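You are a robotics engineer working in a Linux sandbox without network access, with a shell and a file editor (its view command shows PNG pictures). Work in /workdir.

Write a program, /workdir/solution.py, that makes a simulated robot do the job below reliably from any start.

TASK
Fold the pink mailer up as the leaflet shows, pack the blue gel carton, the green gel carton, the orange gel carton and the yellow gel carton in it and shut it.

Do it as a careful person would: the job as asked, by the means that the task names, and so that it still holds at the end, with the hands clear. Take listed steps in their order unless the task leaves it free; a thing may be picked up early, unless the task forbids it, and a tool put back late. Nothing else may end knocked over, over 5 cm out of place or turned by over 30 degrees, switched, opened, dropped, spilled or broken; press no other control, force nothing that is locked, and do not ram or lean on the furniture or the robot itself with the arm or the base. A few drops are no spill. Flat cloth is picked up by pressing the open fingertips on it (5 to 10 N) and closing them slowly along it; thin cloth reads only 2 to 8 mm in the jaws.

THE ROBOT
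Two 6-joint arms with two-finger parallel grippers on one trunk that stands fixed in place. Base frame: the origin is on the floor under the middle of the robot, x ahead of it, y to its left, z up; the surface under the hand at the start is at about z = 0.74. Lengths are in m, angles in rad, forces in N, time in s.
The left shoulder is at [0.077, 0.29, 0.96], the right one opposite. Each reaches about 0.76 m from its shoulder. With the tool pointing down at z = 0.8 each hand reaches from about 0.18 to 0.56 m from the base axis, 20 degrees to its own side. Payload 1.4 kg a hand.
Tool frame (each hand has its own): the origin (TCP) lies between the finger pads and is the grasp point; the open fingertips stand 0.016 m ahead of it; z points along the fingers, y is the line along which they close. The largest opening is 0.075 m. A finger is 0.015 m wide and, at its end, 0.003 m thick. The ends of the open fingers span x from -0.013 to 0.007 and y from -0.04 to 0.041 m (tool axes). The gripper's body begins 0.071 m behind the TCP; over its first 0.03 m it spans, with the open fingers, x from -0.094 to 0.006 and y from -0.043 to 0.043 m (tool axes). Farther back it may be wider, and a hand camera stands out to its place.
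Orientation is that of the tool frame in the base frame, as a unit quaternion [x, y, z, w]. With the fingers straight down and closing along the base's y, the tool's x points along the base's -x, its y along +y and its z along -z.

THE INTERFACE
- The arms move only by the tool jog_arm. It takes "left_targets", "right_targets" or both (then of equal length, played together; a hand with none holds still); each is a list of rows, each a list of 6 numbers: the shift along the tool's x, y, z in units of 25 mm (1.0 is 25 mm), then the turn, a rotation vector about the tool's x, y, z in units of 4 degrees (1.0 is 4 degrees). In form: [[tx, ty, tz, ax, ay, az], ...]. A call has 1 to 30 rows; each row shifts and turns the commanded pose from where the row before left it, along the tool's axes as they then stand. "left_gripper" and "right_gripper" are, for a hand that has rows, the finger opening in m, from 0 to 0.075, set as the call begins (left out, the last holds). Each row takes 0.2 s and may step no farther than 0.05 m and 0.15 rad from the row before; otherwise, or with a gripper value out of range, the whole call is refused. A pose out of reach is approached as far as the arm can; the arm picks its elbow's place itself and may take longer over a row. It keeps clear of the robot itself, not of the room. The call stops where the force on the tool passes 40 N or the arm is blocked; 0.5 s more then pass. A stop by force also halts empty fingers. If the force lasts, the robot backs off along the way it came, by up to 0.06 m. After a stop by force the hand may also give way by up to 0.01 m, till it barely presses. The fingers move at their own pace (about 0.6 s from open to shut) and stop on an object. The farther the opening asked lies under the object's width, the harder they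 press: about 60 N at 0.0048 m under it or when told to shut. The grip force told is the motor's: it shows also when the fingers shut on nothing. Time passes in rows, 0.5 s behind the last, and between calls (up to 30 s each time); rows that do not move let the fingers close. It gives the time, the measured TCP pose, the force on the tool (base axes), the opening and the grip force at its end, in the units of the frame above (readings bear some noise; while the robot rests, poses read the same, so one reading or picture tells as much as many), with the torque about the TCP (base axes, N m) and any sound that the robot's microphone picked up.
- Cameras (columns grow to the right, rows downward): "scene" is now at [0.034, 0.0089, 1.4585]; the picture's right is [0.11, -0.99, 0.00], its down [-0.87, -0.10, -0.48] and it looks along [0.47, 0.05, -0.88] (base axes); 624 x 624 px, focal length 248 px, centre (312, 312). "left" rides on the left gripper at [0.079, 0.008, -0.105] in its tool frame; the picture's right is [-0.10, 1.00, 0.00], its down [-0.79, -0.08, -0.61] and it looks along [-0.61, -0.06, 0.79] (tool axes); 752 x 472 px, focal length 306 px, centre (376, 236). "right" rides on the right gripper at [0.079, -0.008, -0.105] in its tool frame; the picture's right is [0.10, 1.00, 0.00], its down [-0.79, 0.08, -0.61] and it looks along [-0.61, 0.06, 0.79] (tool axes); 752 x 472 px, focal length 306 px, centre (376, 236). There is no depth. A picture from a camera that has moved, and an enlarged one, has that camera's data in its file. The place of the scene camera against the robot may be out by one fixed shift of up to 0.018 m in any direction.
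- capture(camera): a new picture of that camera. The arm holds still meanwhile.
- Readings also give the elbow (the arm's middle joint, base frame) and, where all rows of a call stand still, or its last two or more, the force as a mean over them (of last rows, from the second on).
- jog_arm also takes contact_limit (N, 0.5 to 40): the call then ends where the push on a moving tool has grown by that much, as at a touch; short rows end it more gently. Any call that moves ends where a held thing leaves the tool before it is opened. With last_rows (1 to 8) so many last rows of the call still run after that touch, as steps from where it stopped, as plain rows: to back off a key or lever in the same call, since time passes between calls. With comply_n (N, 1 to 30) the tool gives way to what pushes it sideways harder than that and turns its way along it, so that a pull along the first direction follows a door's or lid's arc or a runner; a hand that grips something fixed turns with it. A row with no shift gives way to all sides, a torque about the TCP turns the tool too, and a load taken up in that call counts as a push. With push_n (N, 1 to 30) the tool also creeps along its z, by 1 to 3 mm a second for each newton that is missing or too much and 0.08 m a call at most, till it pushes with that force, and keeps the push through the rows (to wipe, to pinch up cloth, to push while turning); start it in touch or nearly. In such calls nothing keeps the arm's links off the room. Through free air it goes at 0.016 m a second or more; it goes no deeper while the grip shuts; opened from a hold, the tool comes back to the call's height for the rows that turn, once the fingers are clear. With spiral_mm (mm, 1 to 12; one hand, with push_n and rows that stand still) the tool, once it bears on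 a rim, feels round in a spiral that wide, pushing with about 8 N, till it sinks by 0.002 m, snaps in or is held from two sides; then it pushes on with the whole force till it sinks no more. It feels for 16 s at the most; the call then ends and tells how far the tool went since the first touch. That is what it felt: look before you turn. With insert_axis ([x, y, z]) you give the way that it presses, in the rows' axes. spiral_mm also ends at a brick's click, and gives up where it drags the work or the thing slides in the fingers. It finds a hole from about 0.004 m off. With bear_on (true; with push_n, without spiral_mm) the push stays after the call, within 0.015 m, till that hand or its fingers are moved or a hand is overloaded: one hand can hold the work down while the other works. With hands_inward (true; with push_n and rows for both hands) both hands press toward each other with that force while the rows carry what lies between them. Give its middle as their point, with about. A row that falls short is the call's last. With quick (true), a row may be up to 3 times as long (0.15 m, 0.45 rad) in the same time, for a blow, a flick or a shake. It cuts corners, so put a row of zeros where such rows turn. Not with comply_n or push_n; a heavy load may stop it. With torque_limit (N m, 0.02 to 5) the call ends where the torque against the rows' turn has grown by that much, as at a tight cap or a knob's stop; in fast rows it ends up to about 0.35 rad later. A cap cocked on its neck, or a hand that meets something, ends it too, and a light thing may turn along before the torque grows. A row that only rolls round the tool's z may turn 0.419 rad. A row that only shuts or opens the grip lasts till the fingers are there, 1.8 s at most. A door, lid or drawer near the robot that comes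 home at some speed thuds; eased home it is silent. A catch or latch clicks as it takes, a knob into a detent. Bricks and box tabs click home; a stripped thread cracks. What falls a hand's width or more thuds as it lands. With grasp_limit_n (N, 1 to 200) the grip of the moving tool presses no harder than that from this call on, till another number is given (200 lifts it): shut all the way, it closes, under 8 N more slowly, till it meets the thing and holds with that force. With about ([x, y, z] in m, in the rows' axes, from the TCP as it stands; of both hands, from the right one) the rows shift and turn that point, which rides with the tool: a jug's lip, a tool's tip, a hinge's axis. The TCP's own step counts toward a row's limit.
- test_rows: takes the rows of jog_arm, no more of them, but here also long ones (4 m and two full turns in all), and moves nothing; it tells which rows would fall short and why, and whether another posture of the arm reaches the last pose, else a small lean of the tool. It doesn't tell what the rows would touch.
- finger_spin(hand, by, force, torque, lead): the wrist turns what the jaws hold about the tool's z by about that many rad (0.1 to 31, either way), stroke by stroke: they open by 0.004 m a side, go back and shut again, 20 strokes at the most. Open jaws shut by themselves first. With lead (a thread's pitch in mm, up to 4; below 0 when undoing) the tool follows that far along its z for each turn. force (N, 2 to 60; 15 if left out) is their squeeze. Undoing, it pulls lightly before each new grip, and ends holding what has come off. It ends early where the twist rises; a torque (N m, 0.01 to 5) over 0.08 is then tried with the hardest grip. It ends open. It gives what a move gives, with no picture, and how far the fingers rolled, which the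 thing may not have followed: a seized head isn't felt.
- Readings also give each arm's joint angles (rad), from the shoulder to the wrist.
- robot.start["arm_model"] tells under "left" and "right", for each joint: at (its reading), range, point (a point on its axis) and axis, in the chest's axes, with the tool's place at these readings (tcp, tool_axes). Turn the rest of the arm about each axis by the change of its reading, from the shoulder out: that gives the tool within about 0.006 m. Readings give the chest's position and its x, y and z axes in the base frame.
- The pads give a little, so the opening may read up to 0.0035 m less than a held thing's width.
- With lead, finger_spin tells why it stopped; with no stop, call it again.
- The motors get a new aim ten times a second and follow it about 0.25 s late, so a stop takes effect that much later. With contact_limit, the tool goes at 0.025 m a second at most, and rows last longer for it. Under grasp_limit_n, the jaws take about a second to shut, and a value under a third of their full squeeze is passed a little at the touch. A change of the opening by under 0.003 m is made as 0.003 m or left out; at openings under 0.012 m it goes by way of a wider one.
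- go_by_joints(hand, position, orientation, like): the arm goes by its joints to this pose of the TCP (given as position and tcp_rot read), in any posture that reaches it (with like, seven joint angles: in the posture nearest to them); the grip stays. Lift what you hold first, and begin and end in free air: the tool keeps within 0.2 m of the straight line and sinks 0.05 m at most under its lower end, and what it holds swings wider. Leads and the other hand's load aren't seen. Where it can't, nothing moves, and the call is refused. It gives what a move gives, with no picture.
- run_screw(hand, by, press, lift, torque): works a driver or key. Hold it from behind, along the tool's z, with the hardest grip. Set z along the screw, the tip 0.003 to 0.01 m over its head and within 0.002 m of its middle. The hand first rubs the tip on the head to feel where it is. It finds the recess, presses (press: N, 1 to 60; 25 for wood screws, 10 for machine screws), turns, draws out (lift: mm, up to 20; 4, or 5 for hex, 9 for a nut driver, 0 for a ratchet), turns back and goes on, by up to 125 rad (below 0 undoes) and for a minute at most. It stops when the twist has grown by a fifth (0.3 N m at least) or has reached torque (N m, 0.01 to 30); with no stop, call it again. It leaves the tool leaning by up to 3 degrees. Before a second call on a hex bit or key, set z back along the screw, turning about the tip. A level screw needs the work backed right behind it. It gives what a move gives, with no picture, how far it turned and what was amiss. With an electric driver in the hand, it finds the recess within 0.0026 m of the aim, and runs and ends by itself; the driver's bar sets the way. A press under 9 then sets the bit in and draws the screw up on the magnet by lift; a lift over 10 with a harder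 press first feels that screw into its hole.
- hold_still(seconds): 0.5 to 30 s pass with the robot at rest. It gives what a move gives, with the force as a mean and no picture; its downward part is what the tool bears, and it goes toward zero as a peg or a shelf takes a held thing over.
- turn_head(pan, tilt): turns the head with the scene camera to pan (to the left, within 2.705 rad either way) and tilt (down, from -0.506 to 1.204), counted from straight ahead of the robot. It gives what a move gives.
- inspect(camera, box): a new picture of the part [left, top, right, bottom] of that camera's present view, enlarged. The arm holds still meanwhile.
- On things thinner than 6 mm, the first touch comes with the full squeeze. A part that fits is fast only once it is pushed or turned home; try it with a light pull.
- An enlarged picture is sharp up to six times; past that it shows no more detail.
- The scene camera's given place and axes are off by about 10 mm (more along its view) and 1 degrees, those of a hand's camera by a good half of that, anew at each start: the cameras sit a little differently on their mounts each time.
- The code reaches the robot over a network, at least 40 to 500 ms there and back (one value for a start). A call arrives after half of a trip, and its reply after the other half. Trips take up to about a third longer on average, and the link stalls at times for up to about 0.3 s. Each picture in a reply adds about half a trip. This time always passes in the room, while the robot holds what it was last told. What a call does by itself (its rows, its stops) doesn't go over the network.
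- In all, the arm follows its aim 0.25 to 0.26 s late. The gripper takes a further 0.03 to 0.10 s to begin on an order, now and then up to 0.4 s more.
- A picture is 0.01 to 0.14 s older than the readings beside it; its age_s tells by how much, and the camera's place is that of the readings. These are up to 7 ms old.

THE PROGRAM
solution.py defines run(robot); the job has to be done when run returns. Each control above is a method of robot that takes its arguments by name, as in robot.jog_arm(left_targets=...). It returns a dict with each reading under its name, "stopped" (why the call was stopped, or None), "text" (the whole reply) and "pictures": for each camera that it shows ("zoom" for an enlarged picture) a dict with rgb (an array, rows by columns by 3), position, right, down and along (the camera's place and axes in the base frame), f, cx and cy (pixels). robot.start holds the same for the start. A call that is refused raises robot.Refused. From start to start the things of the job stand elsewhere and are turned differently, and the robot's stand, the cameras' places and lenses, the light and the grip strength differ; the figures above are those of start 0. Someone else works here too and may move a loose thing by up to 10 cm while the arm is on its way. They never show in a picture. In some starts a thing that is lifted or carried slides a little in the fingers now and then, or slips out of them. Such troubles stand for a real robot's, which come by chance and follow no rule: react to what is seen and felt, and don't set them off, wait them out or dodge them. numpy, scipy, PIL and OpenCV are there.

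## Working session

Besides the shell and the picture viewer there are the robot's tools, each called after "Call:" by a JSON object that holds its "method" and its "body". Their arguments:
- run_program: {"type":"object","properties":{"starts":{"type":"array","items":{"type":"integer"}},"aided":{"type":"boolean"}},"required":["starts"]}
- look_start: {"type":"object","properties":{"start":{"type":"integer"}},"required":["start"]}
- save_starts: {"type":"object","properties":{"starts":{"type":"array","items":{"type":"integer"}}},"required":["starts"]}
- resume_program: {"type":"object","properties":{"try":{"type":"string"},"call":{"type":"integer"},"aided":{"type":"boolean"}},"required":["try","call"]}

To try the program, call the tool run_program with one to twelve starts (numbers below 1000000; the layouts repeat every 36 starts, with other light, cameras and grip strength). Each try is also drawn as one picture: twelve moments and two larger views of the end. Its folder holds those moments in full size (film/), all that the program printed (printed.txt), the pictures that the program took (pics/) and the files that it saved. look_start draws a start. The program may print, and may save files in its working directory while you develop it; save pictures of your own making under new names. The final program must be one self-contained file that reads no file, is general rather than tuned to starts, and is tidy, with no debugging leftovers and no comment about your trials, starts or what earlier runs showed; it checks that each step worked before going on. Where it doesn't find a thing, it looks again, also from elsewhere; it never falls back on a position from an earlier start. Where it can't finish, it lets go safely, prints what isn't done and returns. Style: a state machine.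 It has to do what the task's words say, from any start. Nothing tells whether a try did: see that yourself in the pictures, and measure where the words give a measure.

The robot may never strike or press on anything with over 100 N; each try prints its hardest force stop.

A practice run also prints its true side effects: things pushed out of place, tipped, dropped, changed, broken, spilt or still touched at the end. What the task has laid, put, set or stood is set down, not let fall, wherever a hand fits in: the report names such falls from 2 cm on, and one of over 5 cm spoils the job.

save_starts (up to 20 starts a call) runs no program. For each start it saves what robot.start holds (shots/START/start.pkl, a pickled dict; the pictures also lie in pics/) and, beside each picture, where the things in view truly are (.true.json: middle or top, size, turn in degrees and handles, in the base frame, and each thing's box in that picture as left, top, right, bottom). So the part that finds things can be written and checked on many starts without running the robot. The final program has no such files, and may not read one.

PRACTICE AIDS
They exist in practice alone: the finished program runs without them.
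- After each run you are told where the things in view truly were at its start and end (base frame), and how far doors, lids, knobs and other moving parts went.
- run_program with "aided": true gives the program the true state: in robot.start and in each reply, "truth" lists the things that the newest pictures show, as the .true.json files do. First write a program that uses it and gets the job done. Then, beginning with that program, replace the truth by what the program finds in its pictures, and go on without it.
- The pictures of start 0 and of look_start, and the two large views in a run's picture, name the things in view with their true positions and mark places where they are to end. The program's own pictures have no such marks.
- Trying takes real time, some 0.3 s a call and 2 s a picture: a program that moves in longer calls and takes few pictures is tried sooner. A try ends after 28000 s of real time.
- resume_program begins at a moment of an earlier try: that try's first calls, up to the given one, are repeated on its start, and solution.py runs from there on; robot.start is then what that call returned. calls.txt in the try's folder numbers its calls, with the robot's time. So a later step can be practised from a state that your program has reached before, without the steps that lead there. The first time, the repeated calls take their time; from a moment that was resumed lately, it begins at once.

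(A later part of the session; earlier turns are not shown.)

```bash
cd /workdir; wc -l src/*.py; cat src/60_hands.py
```

```text
    71 src/00_head.py
    68 src/10_kin.py
   112 src/20_card.py
   207 src/30_world.py
   157 src/35_tracks.py
   504 src/37_moves.py
   103 src/38_steps.py
   192 src/40_motion.py
   103 src/50_sight.py
   160 src/52_find_card.py
   102 src/53_follow.py
   208 src/54_find_things.py
   129 src/56_eyes.py
   246 src/58_planner.py
   340 src/60_hands.py
   371 src/70_job.py
  3073 total
# ---------------------------------------------------------------- carrying out the tracks

PARKED = np.array([1.2, -0.1, 1.9, 1.3, 0.0, 0.0])


class Hands:
    """Takes the arms along their plans."""

    def __init__(self, body):
        self.body, self.mailer, self.tipped, self.table, self.busy = body, None, False, Table(), []

    @property
    def shape(self):
        return self.mailer.tipped() if self.tipped else self.mailer

    def arm(self, plan):
        return self.body.arms[plan.side < 0]

    def go(self, arm, q, room=32.0):
        scene = Scene(self.shape, self.table, self.body.other(arm).balls())
        self.body.move(arm, timed(find_path(scene, arm.side, arm.opening, arm.aim, q, room), scene, arm.side, arm.opening))

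    def park(self, arm):
        parked = PARKED * (arm.side, 1, 1, 1, 1, 1)
        if abs(arm.aim - parked).max() > 0.05:
            self.go(arm, parked)
            self.body.anchor(arm, arm.command)

    def slide(self, arm, corners, step=8.0, **options):
        """Take the fingertips along straight lines from where they are through some postures."""
        self.body.move(arm, straight([arm.aim, *corners], arm.side, step)[0], **options)

    def stay(self, arm, rows, force=None, spot=TIP, **options):
        self.body.move(arm, [arm.aim] * rows, force, spot, **options)

    def draw_back(self, arm, distance):
        tcp, axes = tool_pose(arm.aim, arm.side)
        q = joints_for(tcp - distance * axes[:, 2], axes, arm.side)
        q = [q for q in (q, joints_for(tcp + distance * UP, axes, arm.side)) if joint_room(q) > 0]
        self.slide(arm, q[:1] or [arm.aim - (0, distance / 400, 0, 0, 0, 0)])

    def approach(self, plan):
        """Bring an arm to the first station of its plan."""
        arm = self.arm(plan)
        if arm not in self.busy:
            self.busy.append(arm)
            arm.opening = plan.track.stations[0].gap
            self.go(arm, plan.q[0])
        return arm

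    def reach(self, plan):
        """Bring an arm to the second station of its plan."""
        arm = self.approach(plan)
        self.slide(arm, plan.q[1:2], grasp_limit_n=200)
        self.body.settle(arm)
        return arm

    def pry(self, plan, share):
        """Lift a flat panel by its edge, with some share of the usual squeeze, till it stays off the table."""
        arm, body, facts = self.reach(plan), self.body, plan.track.facts
        panel, width, inner = PANELS[facts['name']], facts['width'], facts['inner'][plan.ways[0]]
        tcp, axes = tool_pose(plan.q[2], arm.side)
        rolls = np.arange(0, facts['top'] + BOARD / width, 1.5 * DEG)
        path = arm.posture(tcp + axes @ (TIP + inner),
                           turn(np.multiply.outer(rolls, self.mailer.way(panel.parent, panel.axis))) @ axes, TIP + inner)
        presses = np.outer(pry_press(facts['squeeze'], rolls), -UP)
        press = presses[0]
        body.move(arm, [plan.q[2]] * 3, press / 4, TIP - 0.3 * inner)
        arm.opening = width - 1
        self.stay(arm, 2, press / 4, TIP - 0.3 * inner)
        self.stay(arm, 4, np.outer([0.4, 0.7, 1, 1], press), TIP + 0.2 * inner)
        arm.opening = width - 16
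        self.stay(arm, 4, press, TIP + 0.2 * inner, grasp_limit_n=share * facts['squeeze'])
        self.stay(arm, 3, press, TIP + np.outer([0.5, 0.8, 1], inner))
        self.note('shut', arm)  #DBG
        for part in np.array_split(np.arange(len(path)), 3):
            if arm.gap > arm.opening + 0.8:
                body.move(arm, path[part], presses[part], TIP + inner)
                press = presses[part[-1]]
                self.note('roll', arm)  #DBG
        if arm.gap > arm.opening + 0.8:
            body.wait(6)
        self.stay(arm, 5, np.outer([0.8, 0.6, 0.4, 0.2, 0.1], press), TIP + inner)
        arm.opening = min(arm.gap + 6, 75.0)
        self.stay(arm, 2)
        self.draw_back(arm, 35.0)
        self.note('off', arm)  #DBG

    def pushes(self, plan, first, last, step=4.0):
        """Postures, forces and their spots for the rows from one station of a plan to another."""
        stations, ways = plan.track.stations[first:last + 1], plan.ways[first:last + 1]
        path, progress = straight(plan.q[np.r_[first:last + 1, last]], plan.side, step, step * 0.6 * DEG)
        forces = [np.zeros(3) if station.force is None else self.mailer.axes @ station.force for station in stations]
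        return path, between(forces, progress), between([s.spot[way] for s, way in zip(stations, ways)], progress)

    def follow(self, plan, first, last, **options):
        self.body.move(self.arm(plan), *self.pushes(plan, first, last), **options)
        self.note('at %d' % last, self.arm(plan))  #DBG

    def steer(self, plan, first, last, rows=5):
        """Follow stations in short moves, and after each make up for what the card has pushed the arm aside."""
        arm, (path, forces, spots) = self.arm(plan), self.pushes(plan, first, last)
        start, end = (plan.track.stations[k].gap for k in (first, last))
        count = min(len(path), max(1 + len(path) // (rows + 1), int(abs(end - start) / 5)))
        for part in np.array_split(np.arange(len(path)), count):
            gap = start + (end - start) * (part.mean() + 1) / len(path)
            arm.opening = 0.0 if gap < 6 else max(gap, 12.5)
            self.body.move(arm, path[part], forces[part], spots[part])
            arm.correct()
        self.note('at %d' % last, arm)  #DBG

    def relax(self, arm):
        for share in (0.5, 0.0):
            arm.bias = share * arm.bias
            self.stay(arm, 1)

    def pinch(self, arm, q, force=200):
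        """Shut the fingers on a panel while going to a posture."""
        arm.opening = 0.0
        self.body.move(arm, np.r_[np.linspace(arm.aim, q, 4)[1:], [q] * 3], grasp_limit_n=force)
        self.note('pinch', arm)  #DBG
        if not 0.3 * BOARD < arm.gap < 3 * BOARD:
            raise Trouble('the fingers missed the card')

    def overfold(self, plan, force=200):
        """Pinch a wall and fold it far over, wait till its crease has given, bring it back and let go."""
        arm, top = self.reach(plan), len(plan.q) - 6
        self.pinch(arm, plan.q[2], force)
        for k in range(2, top, 2):
            self.follow(plan, k, min(k + 2, top))
        self.body.wait(9)
        self.note('held', arm, True)  #DBG
        self.follow(plan, top, top + 4)
        arm.opening = plan.track.stations[-1].gap
        self.stay(arm, 2)
        self.slide(arm, plan.q[-1:])
        self.note('off', arm)  #DBG

    def hold(self, plan):
        """Press the mailer down, and follow the stations that are left with the same force."""
        arm, stations = self.reach(plan), plan.track.stations
        force, spot = stations[2].force, stations[2].spot[plan.ways[2]]
        self.slide(arm, plan.q[2:3], 4.0)
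        self.note('touch', arm)  #DBG
        self.stay(arm, 6, np.outer([0.15, 0.3, 0.5, 0.75, 1, 1], force), spot)
        self.note('hold', arm)  #DBG
        self.tipped = False
        for k in range(3, len(stations) - 1):
            force = force + np.clip(0.2 * arm.lag * (1, 1, 0), -1, 1)
            arm.opening = stations[k].gap
            self.body.move(arm, plan.q[k], force, spot)
            self.note('cinch', arm)  #DBG

    def unhold(self, plan):
        arm, station = self.arm(plan), plan.track.stations[2]
        self.stay(arm, 5, np.outer([0.75, 0.5, 0.3, 0.15, 0], station.force), station.spot[plan.ways[2]])
        self.slide(arm, plan.q[-1:])

    def press(self, plan):
        self.hold(plan)
        self.unhold(plan)

    def work(self, action, plan, holder=None):
        """Carry out a plan, with the other hand holding the mailer if there is a plan for that."""
        if holder:
            self.hold(holder)
        self.mailer = self.mailer.folded(plan.track.stations[0].mailer.angles)
        action(plan)
        self.mailer = self.mailer.folded(plan.track.stations[-1].mailer.angles)
        if holder:
            self.unhold(holder)

    def stroke(self, plan):
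        """Push a panel far over with the fingertips and wait till its crease has given."""
        arm, top = self.reach(plan), len(plan.q) - 5
        for k in range(1, top, 3):
            self.steer(plan, k, min(k + 3, top))
            if np.linalg.norm(arm.lag) > 13:
                raise Trouble('the panel does not give way')
        for _ in range(3):
            self.body.wait(2)
            arm.correct()
            self.stay(arm, 1, *[part[-1] for part in self.pushes(plan, top, top)[1:]])
        self.note('held', arm, True)  #DBG
        self.steer(plan, top, top + 3)
        self.relax(arm)
        self.slide(arm, plan.q[-1:])

    def roll(self, plan):
        """Roll a side flap over the ears, squeeze the double wall flat and work it down till its tabs have clicked."""
        arm, stations = self.reach(plan), plan.track.stations
        for k in range(1, len(stations) - 5):
            self.steer(plan, k, k + 1)
            if np.linalg.norm(arm.lag) > 18:
                raise Trouble('the side wall is stuck')
        self.relax(arm)
        for squeeze in (9, 12, 7, 14, 10):
            if not self.clicked():
                self.seat(plan, squeeze)
        arm.opening = stations[-1].gap
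        self.stay(arm, 2, grasp_limit_n=200)
        self.slide(arm, plan.q[-2:])

    def clicked(self):
        return self.body.heard.count('click') >= 2

    def squeeze(self, arm, q):
        """Take the open jaws to a posture round a double wall and shut them hard."""
        arm.opening = max(arm.gap + 4, 16.0)
        self.stay(arm, 1, grasp_limit_n=200)
        self.slide(arm, [q])
        self.body.settle(arm, 1.5)
        arm.opening = 0.0
        self.stay(arm, 4)
        self.note('squeezed', arm)  #DBG

    def seat(self, plan, squeeze):
        """Stroke a double wall downward with a light grip.

        Squeezed flat, the tabs stand on the outer lips of their slots. So the tool is canted till the jaws gape a little,
        which lets the foot of the inner wall come away from the ears.
        """
        arm, (deep, top, bottom) = self.arm(plan), plan.q[-5:-2]
        for _ in range(2):
            if arm.gap > 3 * BOARD + 2.5:
                self.squeeze(arm, deep)
        self.squeeze(arm, top)
        flat, lever, press = arm.gap, plan.track.stations[-3].spot[plan.ways[-3]] - TIP, 0.8 * squeeze
        cant, floor = 0.8, tool_pose(bottom, arm.side)[0][2]
        self.stay(arm, 3, grasp_limit_n=squeeze)
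        for q in np.linspace(top, bottom, 13)[1:]:
            if self.clicked() or arm.pose[0][2] < floor:
                break
            self.body.move(arm, [q] * 2, -UP * press, TIP + lever * cant * 1.3 * squeeze / press)
            self.note('seat %.1f %.0f' % (cant, press), arm)  #DBG
            cant = np.clip(cant + 0.25 * (arm.gap < flat + 1.6) - 0.2 * (arm.gap > flat + 2.5), 0, 2.2)
            press = np.clip(press - np.clip(0.8 * arm.lag[2], -3, 3), 4, 24)
        self.stay(arm, 1)

    def close(self, plan):
        """Bring the lid down with its tuck flap bent in, and press it home."""
        arm, home = self.reach(plan), len(plan.q) - 3
        for k in range(1, home):
            self.steer(plan, k, k + 1)
        self.body.wait(10)
        self.note('held', arm, True)  #DBG
        self.steer(plan, home, home + 1)
        self.relax(arm)
        self.slide(arm, plan.q[-1:])

    def drag(self, plan, end):
        """Slide the mailer by pressing on it, or by its front wall; the end is where it then lies."""
        arm, push = self.reach(plan), plan.track.stations[2].force
        if push is None:
            self.pinch(arm, plan.q[2])
            self.slide(arm, plan.q[3:-2], 6.0)
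            self.body.settle(arm)
        else:
            self.slide(arm, plan.q[2:3], 4.0)
            self.stay(arm, 3, np.outer([0.4, 0.8, 1], push))
            path = straight(plan.q[2:-2], arm.side, 6.0)[0]
            for part in np.array_split(path, 1 + len(path) // 7) + [path[-1:]] * 6:
                if (arm.aim == path[-1]).all() and np.linalg.norm(arm.lag[:2]) < 2.5:
                    break
                self.body.move(arm, part, push)
                push = np.r_[np.clip(push + 0.15 * arm.lag, -5, 5)[:2], push[2]]
            self.note('pushed', arm)  #DBG
            self.stay(arm, 3, np.outer([0.6, 0.3, 0], push))
        self.mailer, arm.opening = end, plan.track.stations[-1].gap
        self.stay(arm, 2)
        self.note('dragged', arm)  #DBG
        self.slide(arm, plan.q[-1:])

    def rake(self, plan):
        """Draw a carton sideways."""
        arm = self.reach(plan)
        self.slide(arm, plan.q[2:4], 3.0)
        self.body.settle(arm)
        self.slide(arm, plan.q[4:], 6.0)

    def carry(self, plan, unmoved):
        """Take a carton, bring it to its place and set it down; or back, should the mailer have been moved meanwhile."""
        arm, stations, facts, way = self.arm(plan), plan.track.stations, plan.track.facts, plan.ways[0]
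        load = np.c_[(CARTON_BALLS[:, :3] - facts['spot'][way]) @ facts['grip'][way] + TIP, CARTON_BALLS[:, 3]]
        scene = Scene(self.mailer, self.table, self.body.other(arm).balls(), load)
        path = timed(find_path(scene, arm.side, CARTON[1], plan.q[2], plan.q[3], 22.0), scene, arm.side, CARTON[1])
        self.slide(arm, plan.q[1:2], 5.0)
        self.body.settle(arm)
        arm.opening = 0.0
        self.stay(arm, 10, grasp_limit_n=CARTON_GRIP)
        self.note('grip', arm)  #DBG
        self.check_grip(arm)
        arm.load = load
        self.slide(arm, plan.q[2:3], 6.0)
        self.check_grip(arm)
        self.body.move(arm, path)
        if not unmoved():
            self.body.move(arm, path[::-1])
            self.slide(arm, plan.q[2:0:-1], 6.0)
            raise Trouble('the mailer has been moved')
        self.slide(arm, plan.q[4:5], 6.0)
        self.body.settle(arm)
        self.note('above', arm)  #DBG
        self.check_grip(arm)
        self.slide(arm, plan.q[5:6], 4.0)
        self.stay(arm, 2)
        self.note('down', arm)  #DBG
        arm.load, arm.opening = None, arm.gap + stations[5].gap - CARTON[1]
        self.stay(arm, 3)
        self.slide(arm, plan.q[6:], 6.0)

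    @staticmethod
    def grips(arm):
        return CARTON[1] - 6 < arm.gap < CARTON[1] + 5

    def check_grip(self, arm):
        if not self.grips(arm):
            raise Trouble('the carton is not in the fingers')

    def let_go(self):
        """Set down what a hand holds, take all force off the card and draw the hands back, the last one to work first."""
        while self.busy:
            arm = self.busy.pop()
            load, arm.load, arm.bias, arm.aim = arm.load, None, np.zeros(6), arm.q
            self.stay(arm, 3)
            if load is not None and self.grips(arm):
                tcp, axes = arm.pose
                lower = joints_for(tcp - UP * (placed(load, tcp, axes)[:, 2].min() - TABLE - CARTON[2] / 2), axes, arm.side)
                if joint_room(lower) > 0:
                    with contextlib.suppress(Trouble):
                        self.slide(arm, [lower], 4.0, contact_limit=6)
            arm.opening = min(arm.gap + 10, 75.0)
            self.stay(arm, 3)
            self.draw_back(arm, 40.0)

    def clear(self):
        """Take both hands away from the mailer, beginning with the one that came last."""
        for arm in self.busy[::-1] + list(self.body.arms):
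            self.park(arm)
        self.busy = []
```

```bash
cd /workdir; cat src/70_job.py
```

```text
# ---------------------------------------------------------------- the job

MOST_TRIES, MOST_REPEATS, MOST_TROUBLES, MOST_DRAGS = 5, 8, 25, 7
HEAD_PANS = [0.0, 0.2, -0.2, 0.5, -0.5]
SQUEEZE_SHARES = [1.0, 0.75, 1.2, 0.6, 0.9]
WELL_SEEN = 0.55


class Job:
    """The state machine. Each state does a piece of the job, looks at what came of it and gives the next state."""

    def __init__(self, robot):
        self.robot, self.body = robot, Body(robot)
        self.eyes, self.hands, self.calibration = Eyes(self.body), Hands(self.body), Calibration(self.body.arms)
        self.tries, self.drags, self.seated, self.packed = Counter(), 0, set(), {}
        self.hands.mailer, self.wary, self.mapped, self.upset = Mailer.lying(400, 0, 0), True, False, False
        self.folds, self.changing, self.earlier = self.mailer.angles, {}, defaultdict(list)

    @property
    def mailer(self):
        return self.hands.mailer

    @property
    def table(self):
        return self.hands.table

    @property
    def degrees(self):
        return {name: angle / DEG for name, angle in self.mailer.angles.items()}

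    @property
    def free_place(self):
        return min(set(range(len(CARTON_PLACES))) - set(self.packed.values()))

    def run(self):
        state, troubles = self.look_round, Counter()
        while state:
            try:
                self.recover()
                state = state()
            except (Trouble, ValueError, self.robot.Refused) as trouble:
                troubles[str(trouble)] += 1
                print(f'Trouble in {state.__name__}: {trouble}')
                self.upset = True
                if isinstance(trouble, Impasse) or troubles[str(trouble)] > MOST_REPEATS or sum(troubles.values()) > MOST_TROUBLES:
                    return self.give_up(state)
        print('Done: the mailer is folded, packed and shut.')

    # ---- the states

    def look_round(self):
        """Find the flat mailer and the cartons, and map the table."""
        self.count('look round')
        for arm in self.body.arms:
            self.body.anchor(arm, arm.reading)
            self.hands.go(arm, np.r_[arm.aim[0], PARKED[1:]])
            self.hands.park(arm)
        self.eyes.aim_head(HEAD_PANS[self.tries['look round'] - 1])
        self.hands.mailer = search_mailer(self.eyes.wide(), self.mailer, np.arange(0, 360, 4) * DEG)
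        self.fit_scene_camera(self.eyes.close(corners_of(self.mailer), 45), 1.0)
        self.eyes.wood['scene'] = wood_colour([self.eyes.last.seen_from(*self.eyes.camera)], self.mailer)
        self.map_table()
        return self.calibrate

    def calibrate(self):
        """Let each hand's camera see the flat mailer, first where it lies and then where the work is to begin."""
        self.count('calibrate')
        first, shots = not self.calibration.guesses, []
        for arm in self.body.arms:
            arm.opening = 0.0
            scene = Scene(self.mailer, self.table, self.body.other(arm).balls())
            for q in survey_postures(scene, arm, self.mailer.point('base', EDGE_POINT[EDGE_IS_CUT][::2]), 5 if first else 8):
                self.hands.go(arm, q, 40.0)
                shots.append(self.eyes.hand(arm))
            self.hands.park(arm)
        view = self.eyes.close(corners_of(self.mailer), 45)
        self.check_unmoved(view)
        aims = [arm.as_read(arm.aim) for arm in self.body.arms]
        self.hands.mailer = self.calibration.add(self.mailer, shots)
        for arm, aim in zip(self.body.arms, aims):
            arm.aim = arm.true(aim)
            self.eyes.wood[arm.name] = wood_colour((shot.view() for shot in shots if shot.arm is arm), self.mailer)
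        self.fit_scene_camera(view, 1e-3)
        self.map_table()
        self.note_calibration()  #DBG
        if first:
            return self.bring_in
        return self.fold_walls if self.calibration.good_shots() >= 6 else self.calibrate

    def bring_in(self):
        """Slide the flat mailer to where its front wall can be folded."""
        flat, raised = self.mailer.angles, {**self.mailer.angles, **Step('pry front').outcome()}
        pry, fold = Step('pry front').choices(flat), Step('fold front').choices(raised)

        def cost_at(mailer):
            cost = plan_cost(best_plans(pry, mailer, self.table))
            return cost if cost > POOR_PLAN else max(cost, plan_cost(best_plans(fold, mailer.folded(raised), self.table)))

        remote = pose_distance(pose_of(self.mailer), HOME) > 220 and not self.drags
        return self.bring_in if self.improve_place(cost_at, cost_at(self.mailer) + remote, GOOD_PLAN) else self.calibrate

    def fold_walls(self):
        return self.fold_walls if self.fold(wall_steps(self.degrees, self.tries, self.hands.tipped)) else self.fold_sides

    def fold_sides(self):
        return self.fold_sides if self.fold(side_steps(self.degrees, self.tries, self.seated)) else self.fold_lid

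    def fold_lid(self):
        return self.fold_lid if self.fold(lid_steps(self.degrees, self.tries)) else self.pack

    def pack(self):
        """Pack one more carton, or bring one within reach."""
        self.find_cartons()
        if not self.table.cartons:
            return self.close

        def cost_at(mailer):
            return packing_cost(mailer, self.table, self.free_place)

        if self.improve_place(cost_at, cost_at(self.mailer), 0.5, 30):
            return self.pack
        for last in (False, False, True):
            kind, colour, plan = carton_plan(self.mailer, self.table, self.free_place)
            self.note_plan(f'{kind} {colour}', [plan])  #DBG
            if self.carton_lies_still(self.hands.approach(plan), colour) or last:
                break
            self.hands.clear()
            if not self.table.cartons:
                return self.pack
        self.count(f'{kind} the {colour} carton')
        self.check_unmoved()
        self.move_carton(kind, colour, plan)
        self.drags = 0
        self.look()
        return self.pack

    def close(self):
        """Shut the lid, and see that it stays shut."""
        slope = 180 - self.degrees['back'] - self.degrees['lid']
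        if slope < 5:
            self.body.wait(10)
            self.look()
            return None if 180 - self.degrees['back'] - self.degrees['lid'] < 5 else self.close
        self.fold([Step('shut' if slope < 16 else 'close')])
        return self.close

    # ---- acting

    def count(self, act):
        self.tries[act] += 1
        if self.tries[act] > MOST_TRIES:
            raise Impasse(f'{act} did not work')

    def fold(self, steps):
        """Do one of some steps, or slide the mailer to where one can be done; tells whether there was any."""
        if not steps:
            return False
        options = {step: step.choices(self.mailer.angles) for step in steps}
        for step in steps:
            for work, _ in options[step]:
                work.shun(self.earlier[step])
        step, plans = min(((step, best_plans(options[step], self.mailer, self.table)) for step in steps), key=lambda each: plan_cost(each[1]))

        def cost_at(mailer):
            return plan_cost(best_plans([choice for each in steps[:2] for choice in options[each]], mailer, self.table))

        if not self.improve_place(cost_at, plan_cost(plans), GOOD_PLAN * len(plans or [1]) + 2 * self.hands.tipped):
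            if not plans:
                raise Impasse(f'no way to {step}')
            self.note_plan(step, plans)  #DBG
            self.hands.approach(plans[-1])
            self.check_unmoved()
            self.count(step)
            self.drags, self.changing = 0, step.outcome()
            self.earlier[step].append(plans[0])
            self.hands.work(self.action(step), *plans)
            self.look()
        return True

    def action(self, step):
        hands = self.hands
        if step.kind.startswith('pry'):
            return lambda plan: hands.pry(plan, SQUEEZE_SHARES[self.tries[step] - 1])
        if step.kind == 'curl side':
            return lambda plan: hands.overfold(plan, 35)
        return {'fold front': hands.overfold, 'raise back': hands.overfold, 'fold back': hands.overfold,
                'fold tuck': hands.overfold, 'roll first side': hands.roll, 'roll side': hands.roll, 'seat side': hands.roll,
                'press base': hands.press, 'close': hands.close}.get(step.kind, hands.stroke)

    def move_carton(self, kind, colour, plan):
        """Draw a carton along or carry it, and note where it should then be."""
        cartons = self.table.cartons
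        self.table.cartons = {other: snug(block) for other, block in cartons.items() if other != colour}
        try:
            if kind == 'rake':
                self.hands.rake(plan)
            else:
                self.hands.carry(plan, self.unmoved)
            if kind == 'pack':
                self.packed[colour] = self.free_place
                del cartons[colour]
            else:
                cartons[colour] = plan.track.facts['goal']
        finally:
            self.table.cartons = cartons

    def improve_place(self, cost_at, cost, good, most=80):
        """Slide the mailer toward a better place unless it lies well enough; tells whether it was moved."""
        if cost <= good * (1 + self.drags / 2) or self.drags >= MOST_DRAGS:
            return False
        route = Route(self.mailer, self.table, not self.packed)
        cell, least = route.find_place(cost_at, most)
        if not least < cost - 0.15:
            return False
        self.drags += 1
        plan, end = route.drag(cell)
        self.note_plan('drag to %s' % (pose_of(end) / (1, 1, DEG) + (0, 0, 90)).round(), [plan])  #DBG
        self.hands.approach(plan)
        self.check_unmoved()
        self.hands.drag(plan, end)
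        self.look()
        return True

    def recover(self):
        if self.upset:
            self.hands.let_go()
            if self.mapped:
                self.look()
            self.upset = False

    def give_up(self, state):
        with contextlib.suppress(Trouble, self.robot.Refused):
            self.hands.let_go()
            self.hands.clear()
        loose = [colour for colour in COLOURS if colour not in self.packed]
        print(f"Not done: stopped in {state.__name__}; the mailer is not shut; cartons not packed: {', '.join(loose) or 'none'}.")

    # ---- looking

    def fit_scene_camera(self, view, loose):
        self.hands.mailer, view, _, (good, bad) = fit_camera(self.mailer, view, (15, DEG), FAR_REACHES, loose)
        if good < 3 * bad or good < 100:
            raise Trouble('the flat mailer was not found')
        self.eyes.camera = view.place, view.axes

    def map_table(self):
        self.find_cartons()
        self.table.tray = tray_under(self.table.cartons.values())
        self.table.survey(self.eyes.last, self.eyes.wood['scene'], self.mailer)
        self.mapped = True

    def look(self):
        """Take the hands away and see how the mailer is now."""
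        self.hands.clear()
        for side in SIDES:
            if flap_names(side)[2] in self.changing and self.hands.clicked():
                self.seated.add(side)
                self.body.heard = ''
        self.hands.mailer, self.hands.tipped = self.follow()
        self.folds, self.changing = self.mailer.angles, {}

    def follow(self):
        """The mailer as the scene camera shows it, and whether it is tipped; where it isn't as thought, it is searched for."""
        expected, readings = self.mailer.folded({**self.folds, **self.changing}), []
        fixed = [name for side in self.seated for name in (*ear_names(side), *flap_names(side))]
        for reach in (0, 48, 180):
            guess = search_mailer(self.eyes.wide(), expected, np.arange(-reach, reach + 1, 4) * DEG) if reach else expected
            view = self.eyes.close([corners_of(guess), corners_of(guess.folded(self.folds))], 35)
            readings.append(read_mailer(view, np.r_[guess.place[:2], guess.heading], self.folds, guess.angles, fixed))
            mailer, tipped, doubt = min(readings, key=lambda reading: reading[2])
            self.trust = doubt  #DBG
            if doubt < (0.25 if reach < 180 else 0.45):
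                return mailer, tipped
        raise Trouble('the mailer cannot be made out')

    def unmoved(self, view=None):
        good, bad = agreement(self.hands.shape, view or self.eyes.close(corners_of(self.hands.shape), 30))
        self.note_check(good, bad)  #DBG
        wary, self.wary = self.wary, bad < 1.5 * good + 15
        return self.wary or not wary

    def check_unmoved(self, view=None):
        if not self.unmoved(view):
            raise Trouble('the mailer has been moved')

    def carton_lies_still(self, arm, colour):
        """See from nearby whether a carton lies where it was thought to; if it doesn't, find where it is."""
        known = self.table.cartons[colour]
        found = self.carton_in(self.eyes.hand(arm).view(), arm.name, colour, known)
        self.note_carton(known, found, colour)  #DBG
        if not found or apart(found, known) > 20 and visible_share(self.eyes.last, self.mailer, known) > WELL_SEEN:
            self.hands.clear()
            self.find_cartons(colour)
            return False
        along, across, _ = abs((found.middle - known.middle) @ known.axes)
        if along < 12 and across < 5 and abs(np.sin(found.heading - known.heading)) < 0.17:
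            return True
        self.table.cartons[colour] = found
        return False

    def find_cartons(self, doubted=None):
        """See which cartons are packed and where the others lie. One that the card hides stays where it was last seen."""
        wide, wood = self.eyes.wide(), self.eyes.wood['scene']
        cartons = {**{colour: packed_carton(self.mailer, place) for colour, place in self.packed.items()}, **self.table.cartons}
        seen = self.cartons_at({colour: carton.middle for colour, carton in cartons.items()}, cartons)
        lost = [colour for colour in COLOURS if colour not in seen or apart(seen[colour], cartons[colour]) > 30]
        seen.update(self.cartons_at({colour: colour_spot(wide, colour_mask(wide, wood, colour)) for colour in lost}, cartons))
        for colour in COLOURS:
            known, found = cartons.get(colour), seen.get(colour)
            if found and visible_share(wide, self.mailer, found) > WELL_SEEN:
                cartons[colour] = found
            elif not known or colour == doubted or colour not in self.packed and visible_share(wide, self.mailer, known) > WELL_SEEN:
                cartons[colour] = found or self.search_carton(colour, known)
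        self.packed = {}
        for place in range(len(CARTON_PLACES)):
            self.packed.update([(colour, place) for colour, carton in cartons.items() if lies_at(self.mailer, carton, place)][:1])
        self.table.cartons = {colour: carton for colour, carton in cartons.items() if colour not in self.packed}

    def cartons_at(self, spots, known):
        """The cartons that enlarged pictures of some spots show, by their colours."""
        spots, seen = {colour: spot for colour, spot in spots.items() if spot is not None}, {}
        while spots:
            first = next(iter(spots.values()))
            group = [colour for colour, spot in spots.items() if np.linalg.norm(spot - first) < 260]
            view = self.eyes.close([spots.pop(colour) for colour in group], 90)
            seen.update({colour: self.carton_in(view, 'scene', colour, known.get(colour)) for colour in group})
        return {colour: carton for colour, carton in seen.items() if carton}

    def search_carton(self, colour, known):
        """Look with the hands' cameras round the place where a carton was last seen."""
        self.count('finding the cartons')
        for arm in sorted(self.body.arms, key=lambda arm: -arm.side * known.middle[1]) if known else ():
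            scene, found = Scene(self.mailer, self.table, self.body.other(arm).balls()), None
            for q in survey_postures(scene, arm, known.middle + np.pad(90 * COMPASS, ((0, 0), (0, 1))), 4):
                if not found:
                    self.hands.go(arm, q, 40.0)
                    found = self.carton_in(self.eyes.hand(arm).view(), arm.name, colour)
            self.hands.park(arm)
            if found:
                return found
        raise Trouble(f'the {colour} carton is not in sight')

    def carton_in(self, view, camera, colour, known=None):
        """A carton in a view, on the level of whatever it lies on; or None."""
        mask, level = colour_mask(view, self.eyes.wood.get(camera, self.eyes.wood['scene']), colour), self.level_under(known)
        carton = find_carton(view, mask, level, self.mailer, known)
        if carton and self.level_under(carton) != level:
            return find_carton(view, mask, self.level_under(carton), self.mailer, known)
        return carton

    def level_under(self, carton):
        if not (carton and self.table.tray) or self.table.tray.room(np.r_[carton.middle[:2], TABLE, 0]) < 1:
            return TABLE + TRAY[2]
        return TABLE + BOARD * lies_in(self.mailer, carton)


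def apart(first, second):
    return np.linalg.norm(first.middle - second.middle)


def packed_carton(mailer, place):
    return Block(mailer.point('base', (CARTON_PLACES[place][0], 0, (BOARD + CARTON[2]) / 2)), CARTON, mailer.heading + np.pi / 2)


def lies_at(mailer, carton, place):
    u, v, _ = (carton.middle - mailer.place) @ mailer.axes
    return abs(u - 1.05 * CARTON_PLACES[place][0]) < 17 and abs(v) < 28 and abs(np.cos(carton.heading - mailer.heading)) < 0.3


def run(robot):
    Job(robot).run()
```

```bash
cd /workdir; cat src/35_tracks.py; cat src/38_steps.py
```

```text
# ---------------------------------------------------------------- tracks
# A track is a row of stations in the mailer's frame. Each station offers the same number of tool poses (ways); the
# planner picks one way for each station, changing between neighbouring ways only.

WANTED_JOINT_ROOM, LEAST_JOINT_ROOM, MOST_STRAIN = 0.3, 0.07, 0.16


def tool_grid():
    """Orientations of a tool that points down or aslant, and for each its neighbours."""
    ways = []
    for tilt in np.arange(0, 73, 12) * DEG:
        for heading in np.linspace(0, 2 * np.pi, max(1, round(28 * np.sin(tilt))), endpoint=False):
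            lean = turn(tilt * np.array([np.cos(heading), np.sin(heading), 0]))
            ways.append(lean @ about(2, np.arange(20) * np.pi / 10) @ about(1, np.pi))
    ways = np.concatenate(ways)
    quaternions = Rotation.from_matrix(ways).as_quat().astype('f4')
    nearness = abs(quaternions @ quaternions.T)
    neighbours = np.argsort(-nearness, axis=1)[:, :13]
    apart = 2 * np.arccos(np.minimum(np.take_along_axis(nearness, neighbours, 1), 1))
    return ways, neighbours, 3 * apart ** 2


GRID, GRID_NEIGHBOURS, GRID_STEP_COST = tool_grid()


def at_origin(angles):
    return Mailer.lying(0, 0, 0, angles)


def shortfall(value, wanted, least):
    """0 from the wanted value up, 1 at the least one and infinite below it."""
    return np.where(value >= least, (np.maximum(wanted - value, 0) / (wanted - least)) ** 2, np.inf)


class Station:
    """Tool poses to choose from, the mailer's shape meanwhile and the force that the fingertips are to exert."""

    def __init__(self, mailer, tips, axes, gap=0.0, touch=True, held=(), force=None, cost=0.0, spot=TIP):
        self.mailer, self.gap, self.touch, self.force = mailer, gap, touch, force
        self.axes, self.spot = axes, np.broadcast_to(spot, (len(axes), 3))
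        self.tcp = tips - axes @ TIP
        self.cost = cost + np.zeros(len(axes))
        self.allow_for([mailer], held)

    def allow_for(self, shapes, held=()):
        """Add what it costs that the hand comes near the card in any of some shapes."""
        ways = np.flatnonzero(np.isfinite(self.cost))
        room = [hand_room(shape, self.tcp[ways], self.axes[ways], self.gap, WANTED_ROOM, self.touch, held) for shape in shapes]
        self.cost[ways] += shortfall(np.min(room, axis=0), WANTED_ROOM, LEAST_ROOM)


class Plan:
    """One arm's way along a track."""

    def __init__(self, track, side, ways, q, cost):
        self.track, self.side, self.ways, self.q, self.cost = track, side, ways, q, cost

    def balls(self):
        return np.concatenate([arm_balls(q, self.side, station.gap) for q, station in zip(self.q, self.track.stations)])


class Track:
    def __init__(self, stations, neighbours=None, step_cost=None, **facts):
        count = len(stations[0].tcp)
        self.stations, self.facts = stations, facts
        self.neighbours = np.arange(count)[:, None] if neighbours is None else neighbours
        self.step_cost = np.zeros(self.neighbours.shape) if step_cost is None else step_cost
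        self.cost = self.pruned(np.array([station.cost for station in stations]))

    def pruned(self, cost):
        """The costs, with the ways ruled out that no chain through all stations uses."""
        for order in (range(len(cost)), range(len(cost) - 1, -1, -1)):
            for before, now in zip(order, order[1:]):
                cost[now][np.isinf(cost[before][self.neighbours]).all(1)] = np.inf
        return cost

    def shun(self, plans):
        """Make those ways dearer that are like the ways of some plans."""
        for plan in plans:
            for k, station in enumerate(self.stations):
                index = k * len(plan.ways) // len(self.stations)
                old, way = plan.track.stations[index], plan.ways[index]
                shifts, turns = station.tcp - old.tcp[way], (station.axes - old.axes[way]).reshape(-1, 9)
                self.cost[k] += 0.2 * np.exp(-((shifts / 40) ** 2).sum(1) - ((turns / 0.5) ** 2).sum(1))

    def solve(self, given, side, table, other=None):
        """The cheapest plan for one arm with the mailer where it lies (or, from a list, at each station), or None."""
        cost, postures = self.cost.copy(), np.zeros(self.cost.shape + (6,))
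        mailers = given if isinstance(given, list) else [given] * len(cost)
        for k, (station, mailer) in enumerate(zip(self.stations, mailers)):
            ways = np.flatnonzero(np.isfinite(cost[k] + (cost[k - 1][self.neighbours].min(1) if k else 0)))
            postures[k, ways] = joints_for(station.tcp[ways] @ mailer.axes.T + mailer.place * (1, 1, 0),
                                           mailer.axes @ station.axes[ways], side)
            cost[k] += shortfall(joint_room(postures[k]), WANTED_JOINT_ROOM, LEAST_JOINT_ROOM)
            if np.isinf(cost[k]).all():
                return None
        for k, station in enumerate(self.stations) if mailers is not given else ():
            corners = corners_of(given.folded(station.mailer.angles)) @ np.eye(3, 4)
            cost[k] += shortfall(SHELF.room(corners).min(), WANTED_ROOM, LEAST_ROOM)
        cost = self.pruned(cost)
        checked = np.zeros(cost.shape, bool)
        for breadth in (0.3, 1.0, 3.0, np.inf):
            through, ways = self.cheapest(cost)
            if ways is None or checked[np.arange(len(ways)), ways].all():
                break
            for k, station in enumerate(self.stations):
                new = np.flatnonzero(~checked[k] & (through[k] < through[k].min() + breadth))
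                if len(new):
                    cost[k, new] += self.arm_cost(station, new, Scene(mailers[k], table, other), side, postures[k, new])
                    checked[k, new] = True
        through, ways = self.cheapest(cost)
        if ways is None:
            return None
        return Plan(self, side, ways, postures[np.arange(len(ways)), ways], through[0].min() / len(ways))

    @staticmethod
    def arm_cost(station, ways, scene, side, q):
        """What it costs that the arm comes near things, and that a push comes near its limits or the table's edge."""
        shape = scene.mailer.folded(station.mailer.angles)
        room = np.minimum(scene.outer_room(q, side, station.gap, WANTED_ROOM),
                          card_room(shape, link_balls(arm_chain(q, side)[0]), WANTED_ROOM).min(1))
        cost = shortfall(room, WANTED_ROOM, LEAST_ROOM)
        if station.force is not None:
            command = q + spot_rates(q, side, station.spot[ways, None]) @ (shape.axes @ station.force) / STIFFNESS
            cost += shortfall(joint_room(command), 0.1, 0.04) + shortfall(-abs(command - q).max(1), -0.07, -MOST_STRAIN)
            cost += shortfall(trunk_room(placed(hand_balls(station.gap), *tool_pose(command, side))), WANTED_ROOM, LEAST_ROOM)
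            if station.force[2] < -4:
                tcp, axes = tool_pose(q, side)
                tips = tcp + apply(axes, TIP + np.outer([-0.5, 0.5], (0, station.gap, 0))[:, None])
                spots = np.where(tips[..., 2:] < TABLE + 10, tips, tcp + apply(axes, station.spot[ways]))
                cost += shortfall(scene.table.support(spots).min(0), 25.0, 6.0)
        return cost

    def cheapest(self, cost):
        """The cost of the best chain through each way of each station, and the best chain."""
        ahead, behind = cost.copy(), cost.copy()
        for k in range(1, len(cost)):
            behind[k] += (behind[k - 1][self.neighbours] + self.step_cost).min(1)
            ahead[-1 - k] += (ahead[-k][self.neighbours] + self.step_cost).min(1)
        if np.isinf(ahead[0]).all():
            return None, None
        ways = [ahead[0].argmin()]
        for k in range(1, len(cost)):
            near = self.neighbours[ways[-1]]
            ways.append(near[(ahead[k][near] + self.step_cost[ways[-1]]).argmin()])
        return ahead + behind - np.where(np.isinf(cost), 0, cost), np.array(ways)


def solve_pair(work, hold, mailer, side, table):
    """Plans for a working arm and for the other arm, which holds the mailer down; None if they don't fit together."""
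    first, holder = work.solve(mailer, side, table), hold.solve(mailer, -side, table)
    if not (first and holder):
        return None
    pairs = [(first, hold.solve(mailer, -side, table, first.balls()))]
    if not pairs[0][1] or pairs[0][1].cost > holder.cost + 0.3:
        pairs.append((work.solve(mailer, side, table, holder.balls()), holder))
    return min((pair for pair in pairs if all(pair)), key=lambda pair: pair[0].cost + pair[1].cost, default=None)
# ---------------------------------------------------------------- the folding steps and their order


def with_holder(track, us, vs, **options):
    count = len(track.stations)
    shapes = [track.stations[k].mailer for k in (0, count // 3, count // 2, count - 5, count - 1)]
    return track, hold_track(shapes, [(u, v) for u in us for v in vs], **options)


class Step(namedtuple('Step', 'kind side name', defaults=(0, None))):
    """One act of folding, on some side of the mailer or on a named panel."""

    def __str__(self):
        return f"{self.kind} ({self.name or SIDES.get(self.side, 'middle')})"

    def choices(self, angles):
        """The ways to do it: each a track for the working arm and, where the mailer has to be held, one for the other."""
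        kind, side, name = self
        away = [-side * u for u in (70, 45, 20)], [-30, 0, 30]
        if kind == 'pry front':
            return [(pry_track(angles, 'front', 63.0, [-90.0, -60, -30, 30, 60, 90], top * DEG, 17.0, toll), None)
                    for top, toll in ((45, 0.0), (37, 2.0))]
        if kind == 'fold front':
            return [(front_track(angles, lead * DEG, OVERFOLD), None) for lead in (0, 15, 30, 45)]
        if kind == 'pry ear':
            return [(pry_track({**angles, 'back': 0.0}, name, 62.2, [85.0, 92, 100], 48 * DEG, 11.0), None)]
        if kind == 'raise back':
            return [with_holder(back_track(angles, side, 0.0, last * DEG, toll), away[0], [-20, 10, 25], may_tip=True)
                    for last, toll in ((76, 0.0), (69, 1.2), (63, 2.8)) if last > min(2.3 * angles['back'] / DEG + 7, 75)]
        if kind == 'press base':
            return [(hold_track([at_origin(angles)], [(u, v) for u in (-60, 0, 60) for v in (10, 25)], may_tip=True), None)]
        if kind == 'fold back':
            return [(back_track(angles, side, lead * DEG, OVERFOLD - DEG), None) for lead in (0, 20)]
        if kind == 'pry side':
            return [(pry_track(angles, name, 60.8, [-12.0, 0, 12], 40 * DEG, 14.0), None),
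                    (pry_track(angles, name, 63.6, [-35.0, 35], 40 * DEG, 14.0), None)]
        if kind == 'fold ear':
            return [with_holder(ear_track(angles, name, 150 * DEG), [-70, -35, 0, 35, 70], [-30, 0, 30])]
        if kind == 'lift side':
            return [with_holder(lift_track(angles, side, steepness), *away) for steepness in (1, 0.85)]
        if kind == 'curl side':
            return [(curl_track(angles, side, 83 * DEG), None)]
        if kind == 'roll first side':
            upright, cinch = {**angles, 'front': 91 * DEG, 'back': 91 * DEG}, cinch_track(angles, -side)
            return [(roll_track(upright, side, steepness), cinch) for steepness in (1, 0.85)]
        if kind == 'roll side':
            return [with_holder(roll_track(angles, side, steepness), *away, press=STEADY_PRESS) for steepness in (1, 0.85)]
        if kind == 'seat side':
            return [with_holder(seat_track(angles, side), *away, press=STEADY_PRESS)]
        if kind == 'fold tuck':
            return [with_holder(tuck_track(angles, 122 * DEG, lean * DEG), [-70, -35, 0, 35, 70], [-35, -10]) for lean in (32, 42)]
        if kind == 'fold wing':
            return [with_holder(wing_track(angles, side, 148 * DEG), [-35 * side, 0, 35 * side, 70 * side], [-30, 0, 30])]
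        return [(closing_track(angles) if kind == 'close' else shut_track(angles), None)]

    def outcome(self):
        """The angles that it is meant to leave."""
        kind, side, name = self
        outer, top, inner = flap_names(side or 1)
        seated = {outer: 90, top: 82, inner: 98, 'front': 89, 'back': 89}
        degrees = {'pry front': {'front': 23}, 'fold front': {'front': 82}, 'pry ear': {name: 24},
                   'raise back': {name: 22, 'back': 37}, 'press base': {}, 'fold back': {name: 4, 'back': 80}, 'pry side': {name: 19},
                   'fold ear': {name: 89}, 'lift side': {outer: 51, inner: 19}, 'curl side': {outer: 45, top: 47, inner: 15},
                   'roll first side': seated, 'roll side': seated, 'seat side': seated,
                   'fold tuck': {'tuck': 66, 'lid': -16},
                   'fold wing': {name: 89}, 'close': {'lid': 90, 'tuck': 90}, 'shut': {'lid': 90, 'tuck': 90}}[kind]
        return {panel: angle * DEG for panel, angle in degrees.items()}


def wall_steps(degrees, tries, tipped):
    if tipped and degrees['back'] > 32:
        return [Step('press base')]
    if degrees['front'] < 72 - 5 * tries[Step('fold front')]:
        return [Step('pry front' if degrees['front'] < 13 else 'fold front')]
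    ears = [(side, ear_names(side)[1]) for side in SIDES]
    if degrees['back'] < 72 - 5 * sum(tries[Step('fold back', *ear)] for ear in ears):
        if degrees['back'] > TIPPING / DEG and not tipped:
            return [Step('fold back', *ear) for ear in ears]
        return [Step('raise back', *ear) for ear in ears if degrees[ear[1]] > 13] or [Step('pry ear', *ear) for ear in ears]
    return []


def side_steps(degrees, tries, seated):
    flat = [side for side in SIDES if degrees[flap_names(side)[0]] < 25 and side not in seated]
    pries = [Step('pry side', side, flap_names(side)[2]) for side in flat if sum(map(degrees.get, flap_names(side))) < 12]
    ears = [[step for step in (Step('fold ear', side, ear_names(side)[wall]) for side in flat)
             if degrees[step.name] < 84 - 4 * tries[step]] for wall in (1, 0)]
    begun = []
    for side in set(SIDES) - set(flat) - seated:
        outer, top, _ = map(degrees.get, flap_names(side))
        if outer < 80:
            begun.append(Step('curl side' if top < 30 else 'roll side' if seated else 'roll first side', side))
        elif not tries[Step('seat side', side)]:
            begun.append(Step('seat side', side))
    return begun or pries or ears[0] + ears[1] or [Step('lift side', side) for side in flat[:1]]


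def lid_steps(degrees, tries):
    repeats = tries[Step('fold tuck')]
    if degrees['tuck'] < 50 - 8 * repeats or degrees['lid'] > 5 * repeats - 12:
        return [Step('fold tuck')]
    wings = [Step('fold wing', side, f'{name} wing') for side, name in SIDES.items()]
    return [step for step in wings if degrees[step.name] < 84 - 4 * tries[step]]
```

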